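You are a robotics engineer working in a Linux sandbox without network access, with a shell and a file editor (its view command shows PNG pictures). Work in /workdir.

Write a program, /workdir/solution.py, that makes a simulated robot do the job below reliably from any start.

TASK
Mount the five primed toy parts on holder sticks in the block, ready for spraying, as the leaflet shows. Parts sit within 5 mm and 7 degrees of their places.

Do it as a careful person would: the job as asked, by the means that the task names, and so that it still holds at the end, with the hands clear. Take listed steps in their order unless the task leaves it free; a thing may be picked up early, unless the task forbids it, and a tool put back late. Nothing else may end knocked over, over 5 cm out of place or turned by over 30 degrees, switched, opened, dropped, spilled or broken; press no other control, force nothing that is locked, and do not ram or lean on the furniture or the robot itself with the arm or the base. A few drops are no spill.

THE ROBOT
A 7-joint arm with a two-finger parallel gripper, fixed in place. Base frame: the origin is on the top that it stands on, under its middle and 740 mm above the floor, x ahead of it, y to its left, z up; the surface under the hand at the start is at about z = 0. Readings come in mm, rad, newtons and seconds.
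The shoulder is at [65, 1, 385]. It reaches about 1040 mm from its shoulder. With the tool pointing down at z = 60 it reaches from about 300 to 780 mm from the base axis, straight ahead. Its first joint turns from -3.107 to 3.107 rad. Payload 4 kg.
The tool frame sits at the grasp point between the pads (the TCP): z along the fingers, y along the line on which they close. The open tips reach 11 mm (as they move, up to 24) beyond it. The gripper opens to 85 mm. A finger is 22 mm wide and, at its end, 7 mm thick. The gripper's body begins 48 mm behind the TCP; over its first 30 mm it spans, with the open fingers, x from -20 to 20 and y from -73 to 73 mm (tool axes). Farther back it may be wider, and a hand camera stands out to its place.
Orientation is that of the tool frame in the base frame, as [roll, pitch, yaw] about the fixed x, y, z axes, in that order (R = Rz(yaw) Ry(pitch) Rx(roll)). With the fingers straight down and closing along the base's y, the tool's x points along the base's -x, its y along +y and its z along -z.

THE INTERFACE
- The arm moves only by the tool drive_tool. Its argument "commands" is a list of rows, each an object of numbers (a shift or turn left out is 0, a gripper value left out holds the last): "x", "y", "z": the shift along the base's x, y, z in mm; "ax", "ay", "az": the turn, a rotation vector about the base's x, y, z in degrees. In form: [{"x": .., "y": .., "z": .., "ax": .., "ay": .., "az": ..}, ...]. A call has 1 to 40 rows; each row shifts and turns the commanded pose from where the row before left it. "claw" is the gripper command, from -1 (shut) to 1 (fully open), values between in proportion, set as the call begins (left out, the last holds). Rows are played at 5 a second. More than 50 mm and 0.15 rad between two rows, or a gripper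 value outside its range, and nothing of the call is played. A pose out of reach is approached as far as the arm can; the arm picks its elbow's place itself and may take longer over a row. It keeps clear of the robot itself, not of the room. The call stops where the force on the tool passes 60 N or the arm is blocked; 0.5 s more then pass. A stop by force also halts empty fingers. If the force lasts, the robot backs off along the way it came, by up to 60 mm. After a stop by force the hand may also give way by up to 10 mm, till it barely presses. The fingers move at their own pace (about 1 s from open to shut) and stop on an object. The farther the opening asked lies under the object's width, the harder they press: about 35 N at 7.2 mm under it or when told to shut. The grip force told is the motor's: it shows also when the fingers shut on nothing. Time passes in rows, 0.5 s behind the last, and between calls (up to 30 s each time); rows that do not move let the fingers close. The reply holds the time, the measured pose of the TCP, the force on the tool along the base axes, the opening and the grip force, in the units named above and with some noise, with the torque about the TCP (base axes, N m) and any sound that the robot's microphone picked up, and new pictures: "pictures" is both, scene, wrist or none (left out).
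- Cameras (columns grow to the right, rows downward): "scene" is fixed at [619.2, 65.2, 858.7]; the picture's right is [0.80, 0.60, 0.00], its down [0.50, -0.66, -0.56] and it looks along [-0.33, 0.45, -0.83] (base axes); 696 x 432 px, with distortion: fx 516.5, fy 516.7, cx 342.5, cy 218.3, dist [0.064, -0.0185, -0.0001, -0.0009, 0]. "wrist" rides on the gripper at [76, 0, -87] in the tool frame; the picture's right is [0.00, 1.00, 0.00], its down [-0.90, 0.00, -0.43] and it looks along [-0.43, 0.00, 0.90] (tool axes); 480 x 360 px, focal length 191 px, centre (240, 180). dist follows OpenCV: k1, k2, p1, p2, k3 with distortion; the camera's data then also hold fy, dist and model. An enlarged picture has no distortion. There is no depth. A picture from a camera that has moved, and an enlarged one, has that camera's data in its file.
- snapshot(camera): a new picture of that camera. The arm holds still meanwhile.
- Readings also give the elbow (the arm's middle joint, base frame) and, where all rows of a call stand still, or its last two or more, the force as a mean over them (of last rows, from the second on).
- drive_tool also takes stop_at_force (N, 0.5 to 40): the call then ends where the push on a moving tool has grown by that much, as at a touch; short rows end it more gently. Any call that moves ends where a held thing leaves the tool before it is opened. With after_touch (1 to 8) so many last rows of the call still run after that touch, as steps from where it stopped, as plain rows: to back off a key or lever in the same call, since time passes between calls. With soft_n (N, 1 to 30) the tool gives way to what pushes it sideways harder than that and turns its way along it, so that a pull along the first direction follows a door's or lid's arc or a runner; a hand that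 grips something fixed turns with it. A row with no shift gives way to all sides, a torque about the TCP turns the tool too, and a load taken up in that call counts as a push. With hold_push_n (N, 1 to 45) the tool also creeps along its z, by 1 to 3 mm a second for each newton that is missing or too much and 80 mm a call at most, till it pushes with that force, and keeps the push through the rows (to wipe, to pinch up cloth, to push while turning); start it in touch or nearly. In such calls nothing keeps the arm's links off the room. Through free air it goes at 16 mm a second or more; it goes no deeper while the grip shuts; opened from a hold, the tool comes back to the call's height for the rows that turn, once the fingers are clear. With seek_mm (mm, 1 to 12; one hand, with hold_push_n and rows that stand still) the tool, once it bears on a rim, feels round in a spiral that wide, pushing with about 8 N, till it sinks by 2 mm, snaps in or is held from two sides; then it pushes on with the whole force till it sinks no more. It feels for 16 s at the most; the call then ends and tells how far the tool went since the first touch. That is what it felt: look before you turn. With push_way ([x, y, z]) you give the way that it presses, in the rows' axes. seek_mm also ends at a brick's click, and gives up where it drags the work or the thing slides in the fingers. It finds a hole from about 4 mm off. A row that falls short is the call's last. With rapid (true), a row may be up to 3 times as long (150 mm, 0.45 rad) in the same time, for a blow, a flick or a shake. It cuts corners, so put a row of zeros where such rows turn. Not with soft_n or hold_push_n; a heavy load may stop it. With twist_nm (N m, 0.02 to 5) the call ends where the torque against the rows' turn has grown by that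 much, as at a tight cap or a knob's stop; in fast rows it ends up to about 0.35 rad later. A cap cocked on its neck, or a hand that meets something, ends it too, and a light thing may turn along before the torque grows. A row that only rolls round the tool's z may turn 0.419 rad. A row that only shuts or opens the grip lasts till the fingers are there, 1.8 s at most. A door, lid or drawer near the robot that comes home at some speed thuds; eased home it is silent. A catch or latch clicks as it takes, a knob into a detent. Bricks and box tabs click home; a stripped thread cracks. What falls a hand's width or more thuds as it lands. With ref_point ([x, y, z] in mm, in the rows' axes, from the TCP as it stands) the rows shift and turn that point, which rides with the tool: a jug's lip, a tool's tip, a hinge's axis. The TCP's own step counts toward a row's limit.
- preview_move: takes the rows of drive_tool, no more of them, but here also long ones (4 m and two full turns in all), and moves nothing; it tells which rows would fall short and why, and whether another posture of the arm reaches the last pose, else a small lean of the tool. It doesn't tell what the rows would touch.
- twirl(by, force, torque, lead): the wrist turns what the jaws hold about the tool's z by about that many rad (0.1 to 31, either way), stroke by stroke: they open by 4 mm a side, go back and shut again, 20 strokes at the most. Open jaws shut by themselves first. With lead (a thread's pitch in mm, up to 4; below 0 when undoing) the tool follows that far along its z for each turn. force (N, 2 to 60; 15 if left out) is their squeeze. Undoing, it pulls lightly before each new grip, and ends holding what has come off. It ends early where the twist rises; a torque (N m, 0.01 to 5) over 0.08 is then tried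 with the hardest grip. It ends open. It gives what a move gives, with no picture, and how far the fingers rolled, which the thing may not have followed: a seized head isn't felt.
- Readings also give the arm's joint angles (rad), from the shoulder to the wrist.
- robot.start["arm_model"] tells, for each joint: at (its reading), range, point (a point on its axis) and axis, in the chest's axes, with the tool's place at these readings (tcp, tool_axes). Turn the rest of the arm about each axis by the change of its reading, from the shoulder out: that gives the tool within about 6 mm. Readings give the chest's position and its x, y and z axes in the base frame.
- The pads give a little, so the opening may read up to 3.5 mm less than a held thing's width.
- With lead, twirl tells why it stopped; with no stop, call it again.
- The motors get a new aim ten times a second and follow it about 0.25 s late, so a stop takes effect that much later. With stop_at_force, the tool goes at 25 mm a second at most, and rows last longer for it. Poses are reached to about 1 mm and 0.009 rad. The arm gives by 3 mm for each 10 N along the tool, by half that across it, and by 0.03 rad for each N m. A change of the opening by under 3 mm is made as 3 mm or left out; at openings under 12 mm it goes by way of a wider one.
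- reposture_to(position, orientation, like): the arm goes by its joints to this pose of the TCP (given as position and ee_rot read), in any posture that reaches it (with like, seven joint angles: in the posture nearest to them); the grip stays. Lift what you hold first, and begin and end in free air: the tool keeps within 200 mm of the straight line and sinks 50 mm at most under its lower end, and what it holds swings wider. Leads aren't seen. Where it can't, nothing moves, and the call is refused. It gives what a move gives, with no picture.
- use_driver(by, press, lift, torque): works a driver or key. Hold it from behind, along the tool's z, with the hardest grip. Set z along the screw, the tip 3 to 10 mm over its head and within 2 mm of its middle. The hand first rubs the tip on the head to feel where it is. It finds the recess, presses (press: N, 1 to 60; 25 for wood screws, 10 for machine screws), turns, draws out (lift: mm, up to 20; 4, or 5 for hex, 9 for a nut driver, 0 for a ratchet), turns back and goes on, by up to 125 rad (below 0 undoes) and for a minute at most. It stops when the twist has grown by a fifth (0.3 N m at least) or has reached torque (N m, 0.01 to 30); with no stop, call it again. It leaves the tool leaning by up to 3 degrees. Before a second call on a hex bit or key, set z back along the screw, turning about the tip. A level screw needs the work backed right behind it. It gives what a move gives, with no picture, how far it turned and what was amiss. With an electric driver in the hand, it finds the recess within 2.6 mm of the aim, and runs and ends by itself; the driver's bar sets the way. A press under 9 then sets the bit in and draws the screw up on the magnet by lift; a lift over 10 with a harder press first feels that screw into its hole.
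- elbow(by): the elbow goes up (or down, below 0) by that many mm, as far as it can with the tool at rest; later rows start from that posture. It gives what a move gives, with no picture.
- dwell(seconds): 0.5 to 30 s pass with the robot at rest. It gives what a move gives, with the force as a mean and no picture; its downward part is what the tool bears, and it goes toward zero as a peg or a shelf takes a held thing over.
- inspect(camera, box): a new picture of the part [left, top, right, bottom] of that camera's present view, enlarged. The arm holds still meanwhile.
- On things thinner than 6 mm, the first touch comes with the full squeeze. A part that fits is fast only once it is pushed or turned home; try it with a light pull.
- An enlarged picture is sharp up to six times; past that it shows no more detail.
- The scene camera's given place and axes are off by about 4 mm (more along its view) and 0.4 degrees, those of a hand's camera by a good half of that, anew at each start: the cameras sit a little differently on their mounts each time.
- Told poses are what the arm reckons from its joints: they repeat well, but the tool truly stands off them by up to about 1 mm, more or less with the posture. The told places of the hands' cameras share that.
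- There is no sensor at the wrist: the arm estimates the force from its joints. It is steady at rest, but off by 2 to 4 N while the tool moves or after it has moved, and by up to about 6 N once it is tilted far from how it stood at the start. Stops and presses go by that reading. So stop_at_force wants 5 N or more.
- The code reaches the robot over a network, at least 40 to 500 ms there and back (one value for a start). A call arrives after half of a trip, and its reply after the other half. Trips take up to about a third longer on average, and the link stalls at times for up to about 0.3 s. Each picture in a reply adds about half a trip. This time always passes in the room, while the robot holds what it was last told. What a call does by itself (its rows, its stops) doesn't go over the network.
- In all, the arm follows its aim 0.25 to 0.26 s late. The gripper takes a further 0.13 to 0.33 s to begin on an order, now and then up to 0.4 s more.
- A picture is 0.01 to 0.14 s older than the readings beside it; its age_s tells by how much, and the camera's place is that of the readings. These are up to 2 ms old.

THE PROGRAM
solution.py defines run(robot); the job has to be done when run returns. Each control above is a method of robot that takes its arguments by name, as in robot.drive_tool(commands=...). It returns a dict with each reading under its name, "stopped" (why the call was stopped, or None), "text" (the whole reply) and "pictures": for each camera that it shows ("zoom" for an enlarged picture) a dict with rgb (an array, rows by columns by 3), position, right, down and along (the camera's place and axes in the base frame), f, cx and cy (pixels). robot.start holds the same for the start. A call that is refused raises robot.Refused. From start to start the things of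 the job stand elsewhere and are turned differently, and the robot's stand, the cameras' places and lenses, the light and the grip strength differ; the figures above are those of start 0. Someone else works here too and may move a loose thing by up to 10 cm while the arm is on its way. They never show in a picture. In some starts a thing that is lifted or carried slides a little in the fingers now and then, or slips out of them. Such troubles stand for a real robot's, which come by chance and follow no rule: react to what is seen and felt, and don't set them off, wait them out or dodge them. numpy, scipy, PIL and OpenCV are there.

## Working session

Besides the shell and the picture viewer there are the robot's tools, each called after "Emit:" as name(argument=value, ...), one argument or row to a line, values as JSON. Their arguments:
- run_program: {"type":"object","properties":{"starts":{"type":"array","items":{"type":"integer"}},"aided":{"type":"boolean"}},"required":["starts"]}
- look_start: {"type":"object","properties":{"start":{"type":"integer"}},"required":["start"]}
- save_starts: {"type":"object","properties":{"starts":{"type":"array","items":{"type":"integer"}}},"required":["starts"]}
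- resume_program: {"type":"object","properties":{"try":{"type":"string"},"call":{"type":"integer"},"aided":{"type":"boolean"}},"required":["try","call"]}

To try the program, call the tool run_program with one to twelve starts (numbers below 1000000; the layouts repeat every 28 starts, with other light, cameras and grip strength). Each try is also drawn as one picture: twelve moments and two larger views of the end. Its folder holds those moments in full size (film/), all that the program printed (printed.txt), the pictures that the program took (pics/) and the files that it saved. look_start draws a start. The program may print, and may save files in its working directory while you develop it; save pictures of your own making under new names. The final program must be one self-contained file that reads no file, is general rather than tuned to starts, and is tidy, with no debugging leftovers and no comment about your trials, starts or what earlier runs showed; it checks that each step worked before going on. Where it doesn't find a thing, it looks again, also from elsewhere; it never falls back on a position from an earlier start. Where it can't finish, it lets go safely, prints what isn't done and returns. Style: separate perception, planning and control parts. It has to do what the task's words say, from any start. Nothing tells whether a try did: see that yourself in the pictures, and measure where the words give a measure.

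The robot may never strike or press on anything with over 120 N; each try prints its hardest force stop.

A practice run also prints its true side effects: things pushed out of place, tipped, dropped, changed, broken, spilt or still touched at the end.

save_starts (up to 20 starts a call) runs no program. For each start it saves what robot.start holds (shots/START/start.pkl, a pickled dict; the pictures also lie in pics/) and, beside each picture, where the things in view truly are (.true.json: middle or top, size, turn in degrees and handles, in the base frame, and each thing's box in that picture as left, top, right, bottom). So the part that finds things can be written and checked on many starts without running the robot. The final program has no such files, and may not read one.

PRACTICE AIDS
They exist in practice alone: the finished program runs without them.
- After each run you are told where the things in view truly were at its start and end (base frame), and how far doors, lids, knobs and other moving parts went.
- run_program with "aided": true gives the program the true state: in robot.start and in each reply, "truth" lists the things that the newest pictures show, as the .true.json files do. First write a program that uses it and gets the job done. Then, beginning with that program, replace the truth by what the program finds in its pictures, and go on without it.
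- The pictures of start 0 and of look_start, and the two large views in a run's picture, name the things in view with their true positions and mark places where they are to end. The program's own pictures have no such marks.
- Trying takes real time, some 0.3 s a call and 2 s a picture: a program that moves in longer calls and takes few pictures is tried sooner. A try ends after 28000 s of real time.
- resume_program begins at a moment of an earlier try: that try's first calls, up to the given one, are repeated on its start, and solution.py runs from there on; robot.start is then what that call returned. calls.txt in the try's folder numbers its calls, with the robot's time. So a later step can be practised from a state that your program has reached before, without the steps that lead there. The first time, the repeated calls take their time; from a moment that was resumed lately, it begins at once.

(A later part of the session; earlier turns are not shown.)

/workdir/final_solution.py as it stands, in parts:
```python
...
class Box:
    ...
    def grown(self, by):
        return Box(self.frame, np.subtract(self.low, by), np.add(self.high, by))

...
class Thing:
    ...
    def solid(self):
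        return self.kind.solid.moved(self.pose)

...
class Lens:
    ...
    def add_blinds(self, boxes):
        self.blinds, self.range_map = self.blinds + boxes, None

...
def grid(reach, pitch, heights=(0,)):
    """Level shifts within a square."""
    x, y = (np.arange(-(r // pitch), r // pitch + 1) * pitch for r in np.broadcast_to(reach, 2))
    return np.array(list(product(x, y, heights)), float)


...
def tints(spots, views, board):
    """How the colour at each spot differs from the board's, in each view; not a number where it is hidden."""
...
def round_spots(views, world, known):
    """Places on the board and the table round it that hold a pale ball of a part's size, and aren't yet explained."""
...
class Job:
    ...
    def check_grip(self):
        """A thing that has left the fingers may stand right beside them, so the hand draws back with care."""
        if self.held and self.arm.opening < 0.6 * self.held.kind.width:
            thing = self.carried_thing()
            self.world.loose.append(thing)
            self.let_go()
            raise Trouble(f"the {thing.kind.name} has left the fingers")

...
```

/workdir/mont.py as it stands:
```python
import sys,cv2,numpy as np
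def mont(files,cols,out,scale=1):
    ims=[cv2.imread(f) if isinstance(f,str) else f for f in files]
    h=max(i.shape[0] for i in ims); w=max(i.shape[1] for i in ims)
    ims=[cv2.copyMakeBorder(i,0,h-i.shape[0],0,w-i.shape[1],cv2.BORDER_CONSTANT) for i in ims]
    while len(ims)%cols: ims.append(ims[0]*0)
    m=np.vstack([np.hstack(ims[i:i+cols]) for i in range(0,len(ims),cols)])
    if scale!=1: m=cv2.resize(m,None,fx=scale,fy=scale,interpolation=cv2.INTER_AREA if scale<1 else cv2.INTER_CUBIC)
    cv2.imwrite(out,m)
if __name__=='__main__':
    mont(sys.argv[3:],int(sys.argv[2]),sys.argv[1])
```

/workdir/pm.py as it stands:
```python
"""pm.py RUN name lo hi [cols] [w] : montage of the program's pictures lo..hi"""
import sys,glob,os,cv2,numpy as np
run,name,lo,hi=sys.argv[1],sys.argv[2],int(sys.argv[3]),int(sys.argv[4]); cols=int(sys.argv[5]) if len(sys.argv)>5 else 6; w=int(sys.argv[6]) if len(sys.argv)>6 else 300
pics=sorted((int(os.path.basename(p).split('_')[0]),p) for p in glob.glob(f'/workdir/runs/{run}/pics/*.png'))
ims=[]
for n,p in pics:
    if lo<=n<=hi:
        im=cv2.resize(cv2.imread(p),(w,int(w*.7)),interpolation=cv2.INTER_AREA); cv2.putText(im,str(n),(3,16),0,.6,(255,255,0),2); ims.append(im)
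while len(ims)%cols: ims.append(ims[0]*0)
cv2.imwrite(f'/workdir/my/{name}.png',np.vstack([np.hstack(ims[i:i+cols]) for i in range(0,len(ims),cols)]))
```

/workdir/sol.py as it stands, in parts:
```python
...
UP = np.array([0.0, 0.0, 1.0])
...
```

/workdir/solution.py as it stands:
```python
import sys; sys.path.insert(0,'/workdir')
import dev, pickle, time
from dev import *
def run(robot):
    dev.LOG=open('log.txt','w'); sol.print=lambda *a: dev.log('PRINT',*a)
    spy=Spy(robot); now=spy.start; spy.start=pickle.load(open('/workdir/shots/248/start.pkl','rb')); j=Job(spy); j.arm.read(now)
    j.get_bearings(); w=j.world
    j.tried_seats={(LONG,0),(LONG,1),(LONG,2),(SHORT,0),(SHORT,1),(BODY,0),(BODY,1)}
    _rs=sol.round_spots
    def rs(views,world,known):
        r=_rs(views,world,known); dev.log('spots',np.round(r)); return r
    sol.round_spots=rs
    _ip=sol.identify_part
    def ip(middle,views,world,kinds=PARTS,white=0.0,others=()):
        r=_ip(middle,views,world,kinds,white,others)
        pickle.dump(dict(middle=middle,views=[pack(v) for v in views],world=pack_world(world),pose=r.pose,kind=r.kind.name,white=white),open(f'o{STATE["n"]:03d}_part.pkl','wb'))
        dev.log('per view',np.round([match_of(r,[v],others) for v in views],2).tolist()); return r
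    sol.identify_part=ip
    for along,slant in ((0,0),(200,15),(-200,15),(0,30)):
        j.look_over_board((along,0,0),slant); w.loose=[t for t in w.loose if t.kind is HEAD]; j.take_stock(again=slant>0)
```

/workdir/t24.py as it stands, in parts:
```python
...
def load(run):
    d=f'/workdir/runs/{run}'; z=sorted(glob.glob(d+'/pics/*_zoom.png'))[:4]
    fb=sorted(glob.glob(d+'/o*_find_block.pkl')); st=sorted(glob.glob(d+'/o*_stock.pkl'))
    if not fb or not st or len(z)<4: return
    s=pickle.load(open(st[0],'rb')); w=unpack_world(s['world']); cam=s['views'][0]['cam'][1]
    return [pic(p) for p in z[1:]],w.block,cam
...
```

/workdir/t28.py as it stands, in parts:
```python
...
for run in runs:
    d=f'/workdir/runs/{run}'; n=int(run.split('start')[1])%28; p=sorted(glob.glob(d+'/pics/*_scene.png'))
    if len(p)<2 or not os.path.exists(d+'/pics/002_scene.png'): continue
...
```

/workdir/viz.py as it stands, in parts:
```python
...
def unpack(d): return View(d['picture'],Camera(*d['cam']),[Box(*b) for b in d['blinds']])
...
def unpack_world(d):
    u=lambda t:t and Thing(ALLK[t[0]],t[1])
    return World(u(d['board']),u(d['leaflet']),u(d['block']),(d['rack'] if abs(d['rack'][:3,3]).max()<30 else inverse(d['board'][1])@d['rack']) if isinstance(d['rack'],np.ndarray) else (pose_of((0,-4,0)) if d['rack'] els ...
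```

```bash
cd /workdir && cp final_solution.py solution.py; grep -vE "joint|travel|follow|#" runs/063_start248/log.txt | cut -c1-220; sed -n 1,366p src/1_model.py | grep -n "BALL\b\|MID_BOARD\|def floor_at" 
```

```text
    4 get_bearings
    7     find_board board@[389.1 508.8   9.4]t0.1m0.62s0.8  o001_find_board
   27     find_leaflet leafl@[163.8 538.6   0.6]t0.7m0.56s1.9  o002_find_leaflet
   28     find_block block@[305.2 492.5  52. ]t0.0m0.21s2.0  o003_find_block
   53   board [-0.1  0.4  0. ] 0.69 o009_stock.pkl
   54   book body 1 True [ 0.2 -1.  -0. ] 0.7
   55     caught body@[317.5 452.3 113.4]t17.1m0.08s2.0 off [ 2.2 -0.6  4.4] per view [[0.15, 1.0], [0.01, 1.0]] 1.3s o012_caught
   55   book long stick 0 True [-0.1 -0.3  0.4] 0.6
   55   book short stick 0 True [-0.   0.   0.3] 0.1
   55   book long stick 2 True [-0.2  0.3  0. ] 0.1
   55   book long stick 1 True [-0.5 -0.2  0. ] 0.6
   57 spots [[441. 600.  27.]
 [300. 659.  27.]
 [416. 653.  27.]
 [246. 747.  27.]
 [162. 390.  19.]
 [586. 791.  19.]
 [626. 309.  20.]]
   63     identify_part head@[441.4 600.3  27.8]t0.0m0.63s5.0  o017_identify_part
   63 per view [[0.78, 1.0], [0.0, 0.0], [0.0, 0.0], [0.46, 1.0], [0.72, 1.0], [0.45, 1.0], [0.75, 1.0]]
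   68     identify_part head@[299.4 659.3  27.8]t0.0m0.66s5.0  o018_identify_part
   68 per view [[0.85, 1.0], [0.0, 0.0], [0.0, 0.0], [0.52, 1.0], [0.72, 1.0], [0.48, 1.0], [0.75, 1.0]]
   74     identify_part body@[416.2 653.3  29.2]t0.0m0.65s5.0  o019_identify_part
   74 per view [[0.75, 1.0], [0.0, 0.0], [0.0, 0.0], [0.53, 1.0], [0.71, 1.0], [0.52, 1.0], [0.71, 1.0]]
   78     identify_part head@[245.4 747.5  27.7]t0.0m0.52s4.5  o020_identify_part
   78 per view [[0.61, 1.0], [0.0, 0.0], [0.0, 0.0], [0.48, 1.0], [0.5, 0.54], [0.5, 1.0], [0.5, 1.0]]
   78   stock ['head@[441.4 600.3  27.8]t0.0m0.63s5.0', 'head@[299.4 659.3  27.8]t0.0m0.66s5.0', 'body@[416.2 653.3  29.2]t0.0m0.65s5.0', 'head@[245.4 747.5  27.7]t0.0m0.52s4.5'] [('body', 1), ('short', 1), ('long ', 0),
   83   board [ 0.1 -0.1  0. ] 0.75 o022_stock.pkl
   84   book body 1 True [ 0.7 -0.7  0.8] 1.4
   85     caught body@[318.  453.1 122.1]t5.8m0.07s2.0 off [ 2.7  0.4 13.1] per view [[0.12, 1.0], [0.01, 1.0]] 1.3s o025_caught
   85   book long stick 0 True [0.4 0.4 1.1] 0.0
   85   book short stick 0 True [0.3 0.5 0.8] 0.2
   85   book long stick 2 True [0.7 0.8 0.6] 0.2
   85   book long stick 1 True [0.7 0.6 0.7] 0.4
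   87 spots [[416. 653.  29.]
 [203. 542.  19.]
 [162. 390.  19.]
 [187. 486.  18.]
 [222. 335.  22.]]
   91     identify_part body@[416.9 653.5  30. ]t0.0m0.48s6.0  o033_identify_part
   91 per view [[0.73, 1.0], [0.26, 1.0], [0.0, 0.0], [0.23, 1.0], [0.68, 1.0], [0.28, 1.0], [0.68, 1.0]]
   96     identify_part body@[207.9 538.8  18. ]t105.7m0.23s1.8  o034_identify_part
   96 per view [[0.24, 0.61], [0.0, 0.0], [0.0, 0.0], [0.0, 0.0], [0.23, 0.61], [0.0, 0.0], [0.21, 0.61]]
  104     identify_part body@[160.6 393.   16.7]t98.7m0.23s0.9  o035_identify_part
  104 per view [[0.23, 0.45], [0.0, 0.0], [0.06, 0.04], [0.0, 0.0], [0.21, 0.45], [0.0, 0.0], [0.0, 0.0]]
  111     identify_part body@[186.8 491.   15.6]t81.4m0.28s1.3  o036_identify_part
  111 per view [[0.27, 0.51], [0.0, 0.0], [0.0, 0.0], [0.0, 0.0], [0.23, 0.51], [0.0, 0.0], [0.4, 0.29]]
  119     identify_part body@[222.2 333.8  21.7]t77.9m0.20s3.6  o037_identify_part
  119 per view [[0.18, 1.0], [0.31, 0.32], [0.18, 1.0], [0.29, 0.32], [0.19, 1.0], [0.0, 0.0], [0.0, 0.0]]
  119   stock ['head@[441.8 600.1  28.4]t0.6m0.51s5.0', 'head@[299.7 659.1  28. ]t0.8m0.53s5.0', 'head@[245.7 747.2  27.7]t1.4m0.43s4.3', 'body@[416.9 653.5  30. ]t0.0m0.48s6.0'] [('short', 1), ('body', 1), ('long ', 0),
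  125   board [-0.1  0.2  0. ] 0.71 o039_stock.pkl
  126   book body 1 True [ 0.7 -0.9 -0. ] 0.3
  127     caught body@[322.5 455.3 120.7]t28.6m0.08s2.0 off [ 7.6  2.5 11.7] per view [[0.15, 1.0], [0.02, 1.0]] 1.3s o042_caught
  127   book long stick 0 True [ 0.2 -0.   0.4] 0.4
  127   book short stick 0 True [0.3 0.1 0.2] 0.2
  127   book long stick 2 True [0.4 0.5 0. ] 0.1
  127   book long stick 1 True [0.5 0.3 0.2] 0.3
  129 spots [[416. 653.  28.]
 [220. 601.  19.]
 [332. 444.  74.]
 [204. 491.  20.]
 [610. 356.  19.]
 [202. 542.  18.]]
  132     identify_part body@[415.8 653.1  28.8]t0.0m0.70s5.0  o050_identify_part
  132 per view [[0.74, 1.0], [0.0, 0.0], [0.0, 0.0], [0.69, 1.0], [0.7, 1.0], [0.66, 1.0], [0.71, 1.0]]
  133   stock ['head@[441.4 600.5  27.9]t0.3m0.67s4.0', 'head@[299.1 659.4  27.6]t0.6m0.63s4.0', 'head@[245.1 747.5  27.6]t1.1m0.45s3.7', 'body@[415.8 653.1  28.8]t0.0m0.70s5.0'] [('short', 1), ('body', 1), ('long ', 0),
  139   board [0.2 0.2 0. ] 0.69 o052_stock.pkl
  140   book body 1 True [ 0.2 -1.   0.5] 0.5
  141     caught body@[316.4 448.3 119.5]t19.6m0.02s2.0 off [ 0.7 -5.  10.5] per view [[0.04, 1.0], [0.0, 1.0]] 1.2s o055_caught
  141   book long stick 0 True [-0.1 -0.2  0.8] 0.1
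  141   book short stick 0 True [0.2 0.1 0.7] 0.4
  141   book long stick 2 True [0.1 0.2 0.6] 0.2
  141   book long stick 1 True [0.2 0.1 0.6] 0.3
  143 spots [[417. 653.  29.]
 [162. 392.  18.]]
  146     identify_part body@[416.6 653.4  29.5]t0.0m0.68s5.0  o063_identify_part
  146 per view [[0.74, 1.0], [0.0, 0.0], [0.0, 0.0], [0.61, 1.0], [0.68, 1.0], [0.67, 1.0], [0.7, 1.0]]
  146   stock ['head@[442.2 600.8  28.8]t0.3m0.62s4.0', 'head@[299.9 659.6  28.3]t0.4m0.69s4.0', 'head@[246.1 747.8  28.3]t0.5m0.58s2.6', 'body@[416.6 653.4  29.5]t0.0m0.68s5.0'] [('short', 1), ('body', 1), ('long ', 0),
191:BALL = Lathe("ball", [(21.5 * np.sin(a), 21.5 - 21.5 * np.cos(a)) for a in np.linspace(0.1, 3.04, 14)], [], 21.5, [], 0)
221:MID_BOARD = box((-260, 260), (-35, 35), (0, 200))  # in the board's frame: loads keep near here, away from the edges
317:    def floor_at(self, points):
```

```bash
cd /workdir && cat viz.py | sed -n 1,60p; ls runs/0[3-6]*/o*_stock.pkl | wc -l; nproc; sed -n 300,366p src/1_model.py
```

```text
import cv2,numpy as np,json,pickle
import sol
from sol import *
from mont import mont
np.set_printoptions(precision=2,suppress=True,linewidth=170)
def pic(path):
    d=json.load(open(path.replace('.png','.json'))); d={k:(np.array(v) if isinstance(v,list) else v) for k,v in d.items()}
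    d['rgb']=cv2.imread(path)[:,:,::-1].copy(); return d
def draw(view,things,rgb=None,scale=1,balls=(),crop=None):
    if rgb is None: rgb=view.rgb
    im=cv2.resize(rgb[:,:,::-1],None,fx=scale,fy=scale,interpolation=cv2.INTER_CUBIC).copy()
    allp=[]
    for t in things:
        p,tg=outline(t.kind,t.pose,view); s=view.sees(p,balls); u=(view.project(p)+.5)*scale-.5
        allp.append(u)
        for x,ok in zip(u,s):
            if abs(x).max()<1e4: cv2.circle(im,tuple(int(round(v*8)) for v in x),8,(0,255,0) if ok else (0,0,255),-1,cv2.LINE_AA,3)
        x=u.min(0)
        if abs(x).max()<1e4: cv2.putText(im,f'{t.kind.name[:2]}{t.match:.2f}',(int(x[0]),int(x[1])-3),0,.4,(255,0,0),1)
    if crop is not None:
        u=np.vstack(allp); a=np.maximum(u.min(0)-crop,0).astype(int); b=(u.max(0)+crop).astype(int); im=im[a[1]:b[1],a[0]:b[0]]
    return im
_init=View.__init__
def _keep(self,picture,*a,**k):
    _init(self,picture,*a,**k); self.rgb=picture['rgb']; self.picture=picture
View.__init__=_keep
def load_log(path):
    log=pickle.load(open(path+'/log.pkl','rb')); cams={'scene':Camera('scene'),'wrist':Camera('wrist')}
    for e in log:
        e['view']=View(e['picture'],cams[e['cam']],[Box(*b) for b in e['blinds']])
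    return log,cams

def pack(v): return dict(picture=v.picture,cam=(v.camera.name,v.camera.pose),blinds=[(b.frame,b.low,b.high) for b in v.blinds])
def unpack(d): return View(d['picture'],Camera(*d['cam']),[Box(*b) for b in d['blinds']])
KINDS={k.name:k for k in KIT}
ALLK={k.name:k for k in list(KIT)+[BOARD,BLOCK,LEAFLET]}
def pack_world(w):
    p=lambda t:t and (t.kind.name,t.pose)
    return dict(board=p(w.board),leaflet=p(w.leaflet),block=p(w.block),rack=w.rack,loose=[p(t) for t in w.loose],mounted={(k.name,h):p(t) for (k,h),t in w.mounted.items()})
def unpack_world(d):
    u=lambda t:t and Thing(ALLK[t[0]],t[1])
    return World(u(d['board']),u(d['leaflet']),u(d['block']),(d['rack'] if abs(d['rack'][:3,3]).max()<30 else inverse(d['board'][1])@d['rack']) if isinstance(d['rack'],np.ndarray) else (pose_of((0,-4,0)) if d['rack'] else None),[u(t) for t in d['loose']],{(ALLK[k],h):u(t) for (k,h),t in d['mounted'].items()})
326
2
        stick = HOLDER[kind]
        rise = 0 if kind is stick else stick.length - CORK_LENGTH
        return carried(self.block.pose, HOLES[stick])[hole] + self.upright * (rise - HOLE_DEPTH + lift)

    def seated(self, kind, hole):
        return Thing(kind, pose_of(self.seat(kind, hole), self.block.pose[:3, :3]))

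    def free_holes(self, kind):
        """The holes that are ready for a thing of that kind, the farthest from the robot first."""
        holes = [hole for hole in range(KIT[kind])
                 if (kind, hole) not in self.mounted and (kind in STICKS or (HOLDER[kind], hole) in self.mounted)]
        return sorted(holes, key=lambda hole: -np.linalg.norm(self.seat(kind, hole)[:2]))

    def is_blocked(self, kind, hole, without=()):
        """Whether a loose thing takes up the room of a seat."""
        return any(gap_between(self.seated(kind, hole), thing) < 0 for thing in self.loose if thing not in without)

    def floor_at(self, points):
        """The height of the block under points, or of the board under or close by them, else that of the table."""
        flat = points * [1, 1, 0]
        return np.select([self.block.solid.distance(flat + UP * (BLOCK_TOP - 10)) < 1,
                          self.board.solid.distance(flat + UP * BOARD_TOP / 2) < 7], [BLOCK_TOP, BOARD_TOP], 0.0)


def finger_reach(opening):
    """How far the finger tips stand beyond the TCP."""
    return np.interp(opening, [0, 25, 40, 55, 70, 85], [24.5, 24.3, 23.0, 20.5, 16.5, 11.0])


def hand_boxes(opening, closing_to=None):
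    """The fingers and the rest of the hand as boxes in the tool frame."""
    inner, tip = opening / 2, finger_reach(opening)
    end = tip if closing_to is None else finger_reach(closing_to)
    widest = max(66, inner + 31)
    fingers, rest = [], [
        box((-20, 20), (-42, 42), (-100, -48)), box((-38, 38), (-38, 38), (-310, -98)),
        box((-56, -30), (-25, 25), (-121, -84)), box((30, 76), (-50, 50), (-170, -138))]
    for side in (-1, 1):
        fingers += [box((-11, 11), (side * inner, side * (inner + 7)), (tip - 38, end)),
                    box((-11, 11), (side * (inner + 7), side * (inner + 14)), (tip - 38, end - 6))]
        rest += [box((-14, 14), (side * inner, side * (inner + 31)), (tip - 58, tip - 38)),
                 box((-20, 20), (side * 8, side * (inner + 12)), (-80, tip - 58)),
                 box((-14, 14), (side * 20, side * (widest + inner + 31) / 2), (-50, tip - 58)),
                 box((-14, 14), (side * 20, side * widest), (-95, -50))]
    return fingers, rest


def cork_room(stick, poses):
    """For poses of a held stick in the tool frame: how far its collar and its cork keep from the fingers."""
    rims = np.vstack([circle(radius, height * UP, 20)[0] for radius, height in stick.profile[3:7]])
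    tip = finger_reach(stick.width)
    return np.min([box((-11, 11), (side * stick.width / 2, side * 40), (tip - 58, tip)).distance(carried(poses, rims))
                   for side in (-1, 1)], (0, -1))


def can_be_held(kind, poses):
    """For poses in the tool frame: whether a thing is between the pads, and no part of it in the fingers."""
    if kind in PARTS:
        return np.full(poses.shape[:-2], True)
    tip = finger_reach(kind.width)
    rod = carried(poses, np.outer(np.arange(0, kind.length - 20, 5), UP))
    return (box((-11, 11), (-4, 4), (tip - 38, tip)).distance(rod).min(-1) < 3) & (cork_room(kind, poses) > -2.5)


HAND_CAMERA_BOX = box((30, 97), (-14, 14), (-126, -84))
HAND_CAMERA = pose_of((76, 0, -87), np.array([[0, 1, 0], [-0.9026, 0, -0.4305], [-0.4305, 0, 0.9026]]).T)
SIGHT_PAST_FINGERS = HAND_CAMERA @ pose_of(rotation=turn([np.radians(13), 0, 0]))
```

```bash
cd /workdir && cat > t45.py <<'E'
"""Per-camera share of pale samples at true parts and at false round spots."""
import re,glob,sys
from viz import *
def stocks():
    for f in sorted(glob.glob('runs/0[3-6]*/log.txt')):
        pk=None
        for l in open(f):
            m=re.search(r'(o\d+_stock.pkl)',l)
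            if m: pk=f[:-7]+m[1]
            if pk and re.match(r'\s*\d+\s+stock \[',l):
                ts=[(k,np.array(p.split(),float),float(t),float(mm)) for k,p,t,mm in re.findall(r"'(\w+) ?@\[(.*?)\]t([\d.]+)m([\d.-]+)s",l)]
                yield pk,ts; pk=None
def load(pk):
    d=pickle.load(open(pk,'rb')); w=unpack_world(d['world']); views=[unpack(v) for v in d['views']]
    cams={}
    for v in views:
        v.camera=cams.setdefault(v.camera.name,v.camera)
        v.add_blinds([t.solid.grown(-1) for t in (w.block,w.leaflet,*w.mounted.values())])
    return w,views
def shares(middle,views,w):
    y=tints(middle+grid(6,6)+UP*5,views,w.board)[...,2]; out=[]
    for name in('wrist','scene'):
        a=y[[v.camera.name==name for v in views]]; a=a[np.isfinite(a)]
        out.append((round(float((a<-.18).mean()),2),round(float(np.median(a)),2)) if len(a)>=5 else None)
    return out
if __name__=='__main__':
    S=list(stocks()); part=int(sys.argv[1]); nt=0
    for i,(pk,ts) in enumerate(S):
        if i%2!=part: continue
        try: w,views=load(pk)
        except Exception as e: continue
        true=[t for t in ts if t[0] in('head','body')]
        for k,p,t,mm in true:
            s=shares(p,views,w); nt+=1
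            if any(x and x[0]<.6 for x in s): print('TRUE',pk[5:],k,p,t,mm,s,flush=True)
        if i%6<2:
            for sp in round_spots(views,w,list(w.mounted.values())):
                if all(np.linalg.norm(sp-p)>20 for k,p,_,_ in true): print('FALSE',pk[5:],sp.round(),shares(sp,views,w),flush=True)
    print('n true',nt)
E
(timeout 560 python3 t45.py 0 > t45a.txt 2>&1 &  timeout 560 python3 t45.py 1 > t45b.txt 2>&1; wait); cat t45a.txt t45b.txt | grep -v FALSE | cut -c1-150 | tail -40; cat t45a.txt t45b.txt | grep -c FALSE
```

```text
TRUE 044_start203/o671_stock.pkl head [432.1 278.6  74. ] 69.6 0.32 [(0.0, 0.1), (1.0, -0.41)]
TRUE 044_start203/o671_stock.pkl body [338.9 246.5  70.1] 0.0 0.22 [(0.0, 0.1), (1.0, -0.35)]
TRUE 044_start213/o112_stock.pkl body [368.4 415.2  69.2] 0.0 0.28 [(0.0, 0.13), (1.0, -0.32)]
TRUE 044_start213/o142_stock.pkl body [369.2 415.9  71.3] 1.2 0.33 [(0.0, 0.12), (1.0, -0.32)]
TRUE 044_start213/o179_stock.pkl body [368.9 415.4  69.4] 0.0 0.29 [(0.0, 0.09), (1.0, -0.32)]
TRUE 044_start213/o213_stock.pkl body [369.5 416.7  71.6] 0.5 0.3 [(0.0, 0.1), (1.0, -0.32)]
TRUE 044_start213/o247_stock.pkl body [368.8 415.2  69.2] 0.0 0.3 [(0.0, 0.12), (1.0, -0.32)]
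TRUE 044_start213/o247_stock.pkl body [365.6 345.5  68.9] 0.0 0.23 [(0.12, 0.09), (1.0, -0.32)]
TRUE 044_start213/o292_stock.pkl body [359.9 406.2  56.5] 118.6 0.36 [(0.0, 0.1), (1.0, -0.33)]
TRUE 044_start213/o292_stock.pkl body [368.7 415.2  69.1] 0.0 0.31 [(0.17, 0.12), (1.0, -0.32)]
TRUE 044_start213/o292_stock.pkl head [290.7 416.8  32.6] 69.7 0.23 [(0.0, -0.01), (1.0, -0.41)]
TRUE 044_start213/o336_stock.pkl body [369.7 416.1  71.9] 1.7 0.35 [(0.0, 0.1), (1.0, -0.33)]
TRUE 044_start213/o336_stock.pkl head [367.3 347.1  71. ] 37.5 0.34 [(0.0, 0.12), (1.0, -0.32)]
TRUE 044_start213/o388_stock.pkl body [398.6 330.1  68. ] 116.8 0.3 [(1.0, -0.35), (0.0, 0.13)]
TRUE 044_start213/o388_stock.pkl body [369.1 415.5  69.6] 0.0 0.29 [(0.44, -0.11), (1.0, -0.32)]
TRUE 044_start213/o388_stock.pkl head [290.2 414.2  29.8] 77.0 0.26 [(0.0, -0.03), (1.0, -0.41)]
TRUE 044_start213/o435_stock.pkl body [369.  415.5  69.5] 0.0 0.29 [(0.44, -0.12), (1.0, -0.32)]
TRUE 044_start213/o435_stock.pkl head [400.  333.6  66.3] 45.5 0.29 [(1.0, -0.34), (0.0, 0.13)]
TRUE 044_start213/o435_stock.pkl head [290.6 414.5  30.6] 76.8 0.27 [(0.0, -0.03), (1.0, -0.41)]
TRUE 044_start213/o485_stock.pkl body [369.  415.5  69.6] 0.0 0.29 [(0.44, -0.05), (1.0, -0.32)]
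TRUE 044_start213/o485_stock.pkl head [290.1 414.1  29.8] 77.8 0.25 [(0.0, -0.03), (1.0, -0.41)]
TRUE 044_start213/o485_stock.pkl body [398.7 330.2  67.6] 116.0 0.24 [(1.0, -0.35), (0.0, 0.13)]
TRUE 044_start213/o542_stock.pkl body [368.8 415.2  69.3] 0.0 0.29 [(0.44, -0.07), (1.0, -0.32)]
TRUE 044_start213/o542_stock.pkl head [400.  333.5  66.3] 45.1 0.28 [(1.0, -0.34), (0.0, 0.13)]
n true 551
TRUE 044_start203/o203_stock.pkl head [411.  294.5  72. ] 64.1 0.31 [(0.0, -0.04), (1.0, -0.42)]
TRUE 044_start203/o280_stock.pkl head [324.7 247.9  68.2] 67.8 0.41 [(0.0, 0.09), (1.0, -0.34)]
TRUE 044_start203/o316_stock.pkl head [325.2 247.6  68.7] 68.4 0.31 [(0.0, 0.1), (1.0, -0.34)]
TRUE 044_start203/o316_stock.pkl head [406.9 297.   66.3] 66.1 0.32 [(0.0, -0.05), (1.0, -0.42)]
TRUE 044_start203/o359_stock.pkl head [326.5 247.   70.4] 68.9 0.31 [(0.0, 0.12), (1.0, -0.34)]
TRUE 044_start203/o359_stock.pkl head [412.3 291.9  70.3] 42.8 0.28 [(0.0, 0.09), (1.0, -0.42)]
TRUE 044_start203/o610_stock.pkl head [426.7 281.9  66.8] 68.1 0.3 [(0.3, 0.04), (1.0, -0.42)]
TRUE 044_start213/o128_stock.pkl body [369.6 415.7  71. ] 1.0 0.28 [(0.0, 0.12), (1.0, -0.32)]
TRUE 044_start213/o198_stock.pkl body [370.2 415.9  71. ] 1.3 0.29 [(0.0, 0.11), (1.0, -0.32)]
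TRUE 044_start213/o271_stock.pkl body [361.3 407.7  59.2] 118.8 0.32 [(0.0, 0.05), (1.0, -0.33)]
TRUE 044_start213/o312_stock.pkl body [360.7 406.4  54.1] 118.1 0.39 [(0.0, 0.08), (1.0, -0.33)]
TRUE 044_start213/o312_stock.pkl body [369.9 415.8  71. ] 1.3 0.31 [(0.0, 0.1), (1.0, -0.32)]
TRUE 044_start213/o312_stock.pkl head [368.1 348.2  72.7] 37.6 0.36 [(0.0, 0.13), (1.0, -0.31)]
TRUE 044_start213/o366_stock.pkl head [367.3 346.9  70.7] 37.5 0.3 [(0.22, 0.09), (1.0, -0.28)]
n true 518
237
```

```bash
cd /workdir && cat t45a.txt t45b.txt | grep TRUE | grep -v "044_start2[01]3" | cut -c1-150; python3 - <<'E'
import re
n=k=0; keep=[]
for l in open('/workdir/t45a.txt').readlines()+open('/workdir/t45b.txt').readlines():
    if l.startswith('FALSE'):
        s=eval(l[l.index('] ')+2:]); n+=1
        if any(x and x[0]<.3 for x in s): k+=1
        else: keep.append(l.strip())
print(n,k); print('\n'.join(keep[::4]))
E
```

```text
237 72
FALSE 030_start9/o024_stock.pkl [ 84. 205.  20.] [None, (1.0, -0.3)]
FALSE 030_start9/o233_stock.pkl [ 90. 201.  19.] [None, (1.0, -0.33)]
FALSE 033_start24/o007_stock.pkl [590. 791.  15.] [(1.0, -0.22), (1.0, -0.21)]
FALSE 035_start102/o134_stock.pkl [278. 149.  24.] [None, (1.0, -0.39)]
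FALSE 036_start110/o097_stock.pkl [308. 292.  70.] [(0.33, 0.04), None]
FALSE 036_start118/o092_stock.pkl [ 468. -154.   21.] [(1.0, -0.34), (1.0, -0.36)]
FALSE 036_start118/o158_stock.pkl [ 468. -154.   21.] [(1.0, -0.34), (1.0, -0.36)]
FALSE 037_start143/o300_stock.pkl [342. -28.  19.] [None, (1.0, -0.34)]
FALSE 044_start203/o023_stock.pkl [660. 555.  18.] [None, (0.94, -0.21)]
FALSE 044_start203/o260_stock.pkl [660. 555.  18.] [None, (0.94, -0.2)]
FALSE 044_start203/o383_stock.pkl [660. 555.  18.] [None, (1.0, -0.21)]
FALSE 044_start213/o485_stock.pkl [363. 342.  70.] [(1.0, -0.4), (1.0, -0.33)]
FALSE 045_start203/o177_stock.pkl [660. 555.  18.] [None, (1.0, -0.21)]
FALSE 045_start213/o041_stock.pkl [233. 437.  22.] [(1.0, -0.38), (1.0, -0.37)]
FALSE 051_start224/o099_stock.pkl [503. 193.  19.] [None, (1.0, -0.25)]
FALSE 051_start227/o099_stock.pkl [369. -54.  20.] [(1.0, -0.37), (1.0, -0.37)]
FALSE 057_start1012/o009_stock.pkl [609. 620.  18.] [None, (1.0, -0.34)]
FALSE 057_start1018/o115_stock.pkl [604. 539.  16.] [None, (1.0, -0.36)]
FALSE 063_start248/o039_stock.pkl [610. 356.  19.] [None, (0.82, -0.32)]
FALSE 030_start9/o151_stock.pkl [507. 319.  17.] [None, (1.0, -0.37)]
FALSE 031_start17/o100_stock.pkl [236. 553.  21.] [None, (1.0, -0.39)]
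FALSE 033_start24/o072_stock.pkl [554. 586.  16.] [None, (1.0, -0.36)]
FALSE 035_start101/o016_stock.pkl [236. 502.  23.] [None, (1.0, -0.39)]
FALSE 035_start104/o126_stock.pkl [484.  48.  20.] [(1.0, -0.23), None]
FALSE 035_start52/o100_stock.pkl [283. 584.  72.] [None, (1.0, -0.38)]
FALSE 036_start110/o107_stock.pkl [508. 199.  20.] [None, (1.0, -0.37)]
FALSE 036_start118/o103_stock.pkl [780. 105.  18.] [None, (1.0, -0.32)]
FALSE 037_start118/o008_stock.pkl [828.  60.  19.] [None, (0.67, -0.19)]
FALSE 037_start143/o124_stock.pkl [425. -97.  21.] [(1.0, -0.36), None]
FALSE 037_start148/o095_stock.pkl [663. 326.  15.] [(1.0, -0.37), (1.0, -0.38)]
FALSE 038_start171/o107_stock.pkl [374. -60.  22.] [(1.0, -0.37), (1.0, -0.38)]
FALSE 044_start203/o167_stock.pkl [351. 222.  76.] [(1.0, -0.35), (0.44, -0.16)]
FALSE 044_start203/o423_stock.pkl [660. 555.  18.] [None, (1.0, -0.21)]
FALSE 044_start203/o560_stock.pkl [393. 253.  70.] [(1.0, -0.4), None]
FALSE 044_start213/o229_stock.pkl [388. 441.  76.] [(1.0, -0.36), (0.35, -0.14)]
FALSE 044_start213/o366_stock.pkl [587. 668.  19.] [(1.0, -0.24), None]
FALSE 045_start203/o103_stock.pkl [262. 461.  26.] [None, (1.0, -0.39)]
FALSE 045_start203/o199_stock.pkl [260. 473.  20.] [None, (1.0, -0.39)]
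FALSE 045_start213/o062_stock.pkl [230. 388.  19.] [(1.0, -0.37), (1.0, -0.38)]
FALSE 051_start224/o126_stock.pkl [503. 193.  19.] [None, (1.0, -0.25)]
FALSE 051_start227/o127_stock.pkl [552. 306.  19.] [None, (1.0, -0.3)]
FALSE 063_start248/o052_stock.pkl [162. 392.  18.] [None, (1.0, -0.37)]
```

```bash
cd /workdir && for d in runs/0[456]*_start2[0-5][0-9]; do if [ ! -f $d/log.txt ]; then n=$(grep -c "left the fingers" $d/printed.txt); l=$(tail -1 $d/printed.txt | cut -c1-40); [ $n -gt 0 ] && echo "$d $n $(grep 'left the fingers' $d/printed.txt | sed 's/Trouble: the //; s/ has left the fingers//' | tr '\n' ',') $l"; fi; done
```

```text
runs/041_start211 1 head, All five parts are mounted.
runs/042_start213 3 short stick,short stick,short stick, Not mounted: 2 x short stick, 2 x body, 
runs/042_start216 1 head, All five parts are mounted.
runs/042_start217 1 short stick, All five parts are mounted.
runs/046_start219 1 short stick, All five parts are mounted.
runs/046_start223 1 long stick, All five parts are mounted.
runs/047_start227 1 head, All five parts are mounted.
runs/047_start228 1 long stick, All five parts are mounted.
runs/052_start235 1 short stick, Not mounted: 1 x short stick, 1 x body
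runs/058_start240 1 short stick, All five parts are mounted.
runs/060_start248 2 body,head, Not mounted: 1 x body, 1 x head
runs/060_start250 3 long stick,head,head, All five parts are mounted.
runs/060_start252 1 short stick, All five parts are mounted.
runs/060_start255 1 head, All five parts are mounted.
```

```bash
cd /workdir && python3 - <<'E'
import re
for r in('058_start238','058_start239'):
    L=[l.split() for l in open(f'runs/{r}/calls.txt')]
    s=''.join({'drive_tool':'d','inspect':'i','snapshot':'s','reposture_to':'R'}[l[3]] for l in L)
    print(r,s)
    for m in re.finditer('R+iiiiii',s): print('  survey at call',m.start()+1,L[m.start()][1], 'pics before',sum(c in 'is' for c in s[:m.start()]))
E
ls runs/058_start238/pics | grep png | sort -n | tr '\n' ' ' | sed 's/_zoom.png//g;s/_wrist.png/w/g;s/_scene.png/s/g' | cut -c1-900
```

```text
058_start238 dsRRssRsRsiRiRRiRRRidRRiiiiiiiiiiidRRsiiiddddddddiiRRsisidiidddddiiddiidRRsiiiddddddddiiRRRsiiidiidddddiiddiidRRsiiiddddddddiiRRRRsisidsidddiiddiidRRRsiiidddddddddRRiiiiiiiidRRsiiiddddddddiiRRsiiidiidddddiiddiidRRsiiiddddddddiiRRsiiidiidddddiiddiidRRRRsiiiddddddddiiRRRsiiidiidddddiiddiidRRsiiiddddddddiiRRsiiidiidddddiiddiidRRsiiiddddddddiiRRsiiidiidddddiiddiidRRsiiiddddddddiiRRRsiiidiidddddiiddiidRRsiiiddddddddiiRRsiiidiidddddiiddiidRRRiiiiiiii
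  survey at call 22 60.5 pics before 9
  survey at call 164 311.6 pics before 72
  survey at call 438 678.9 pics before 192
058_start239 dsRssRsRsiRiRRRiRidRiiiiiiiiiiidRRsiiiddddddiiRRRRsiiidiiddddddiidddddiiddiidRRRsiiidddddddiiRRRRRsiiidiiddddiiddiidRdddRRiiiiiiiidRRsiiiddddddddiiRRRRRsiiidiiddddiiddiidRRRRsiiiddddddddiiRRRRsiiidiidddddiiddiidRRsiiiddddddddiiRRRsiiidiidddddiiddiidRRRsiiiddddddddiiRRsiiidiidddiiddiidRRsiiidddddddiiRRRsiiidiidddddiiddiidRRRsiiiddddddddiiRsiiidiiddddiiddiidRsiiiddddddddiiRRsiiidiidddddiiddiidRRsiiiddddddddiiRRRdsiiidiidddddiiddiidRRiiiiiiii
  survey at call 20 61.6 pics before 9
  survey at call 121 255.9 pics before 54
  survey at call 434 793.8 pics before 190
000s 000w 002s 006s 007w 009w 012w 013 016 020 026 031 032 034 035 036 037 038 040 041 042 044 050w 051 052 053 064 065 069w 070 071w 072 075 076 083 084 087 088 093w 094 095 096 106 107 112w 113 114 115 117 118 125 126 129 130 135w 136 137 139 149 150 156w 157 158w 159 161w 162 166 167 171 172 178w 179 180 181 195 196 197 198 199 200 201 202 207w 208 209 210 219 220 224w 225 226 227 229 230 236 237 241 242 246w 247 248 249 259 260 263w 264 265 266 268 269 276 277 280 281 288w 289 290 291 300 301 305w 306 307 308 311 312 318 319 322 323 327w 328 329 330 340 341 344w 345 346 347 349 350 357 358 361 362 366w 367 368 369 379 380 383w 384 385 386 388 389 395 396 400 401 405w 406 407 408 417 418 422w 423 424 425 428 429 435 436 439 440 444w 445 446 447 457 458 461w 462 463 464 466 467 473 474 477 478 484 485 486 487 488 489 490 491 
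```

```bash
cd /workdir && python3 pm.py 058_start238 f238 178 210 4 380
```

```text
(no output)
```

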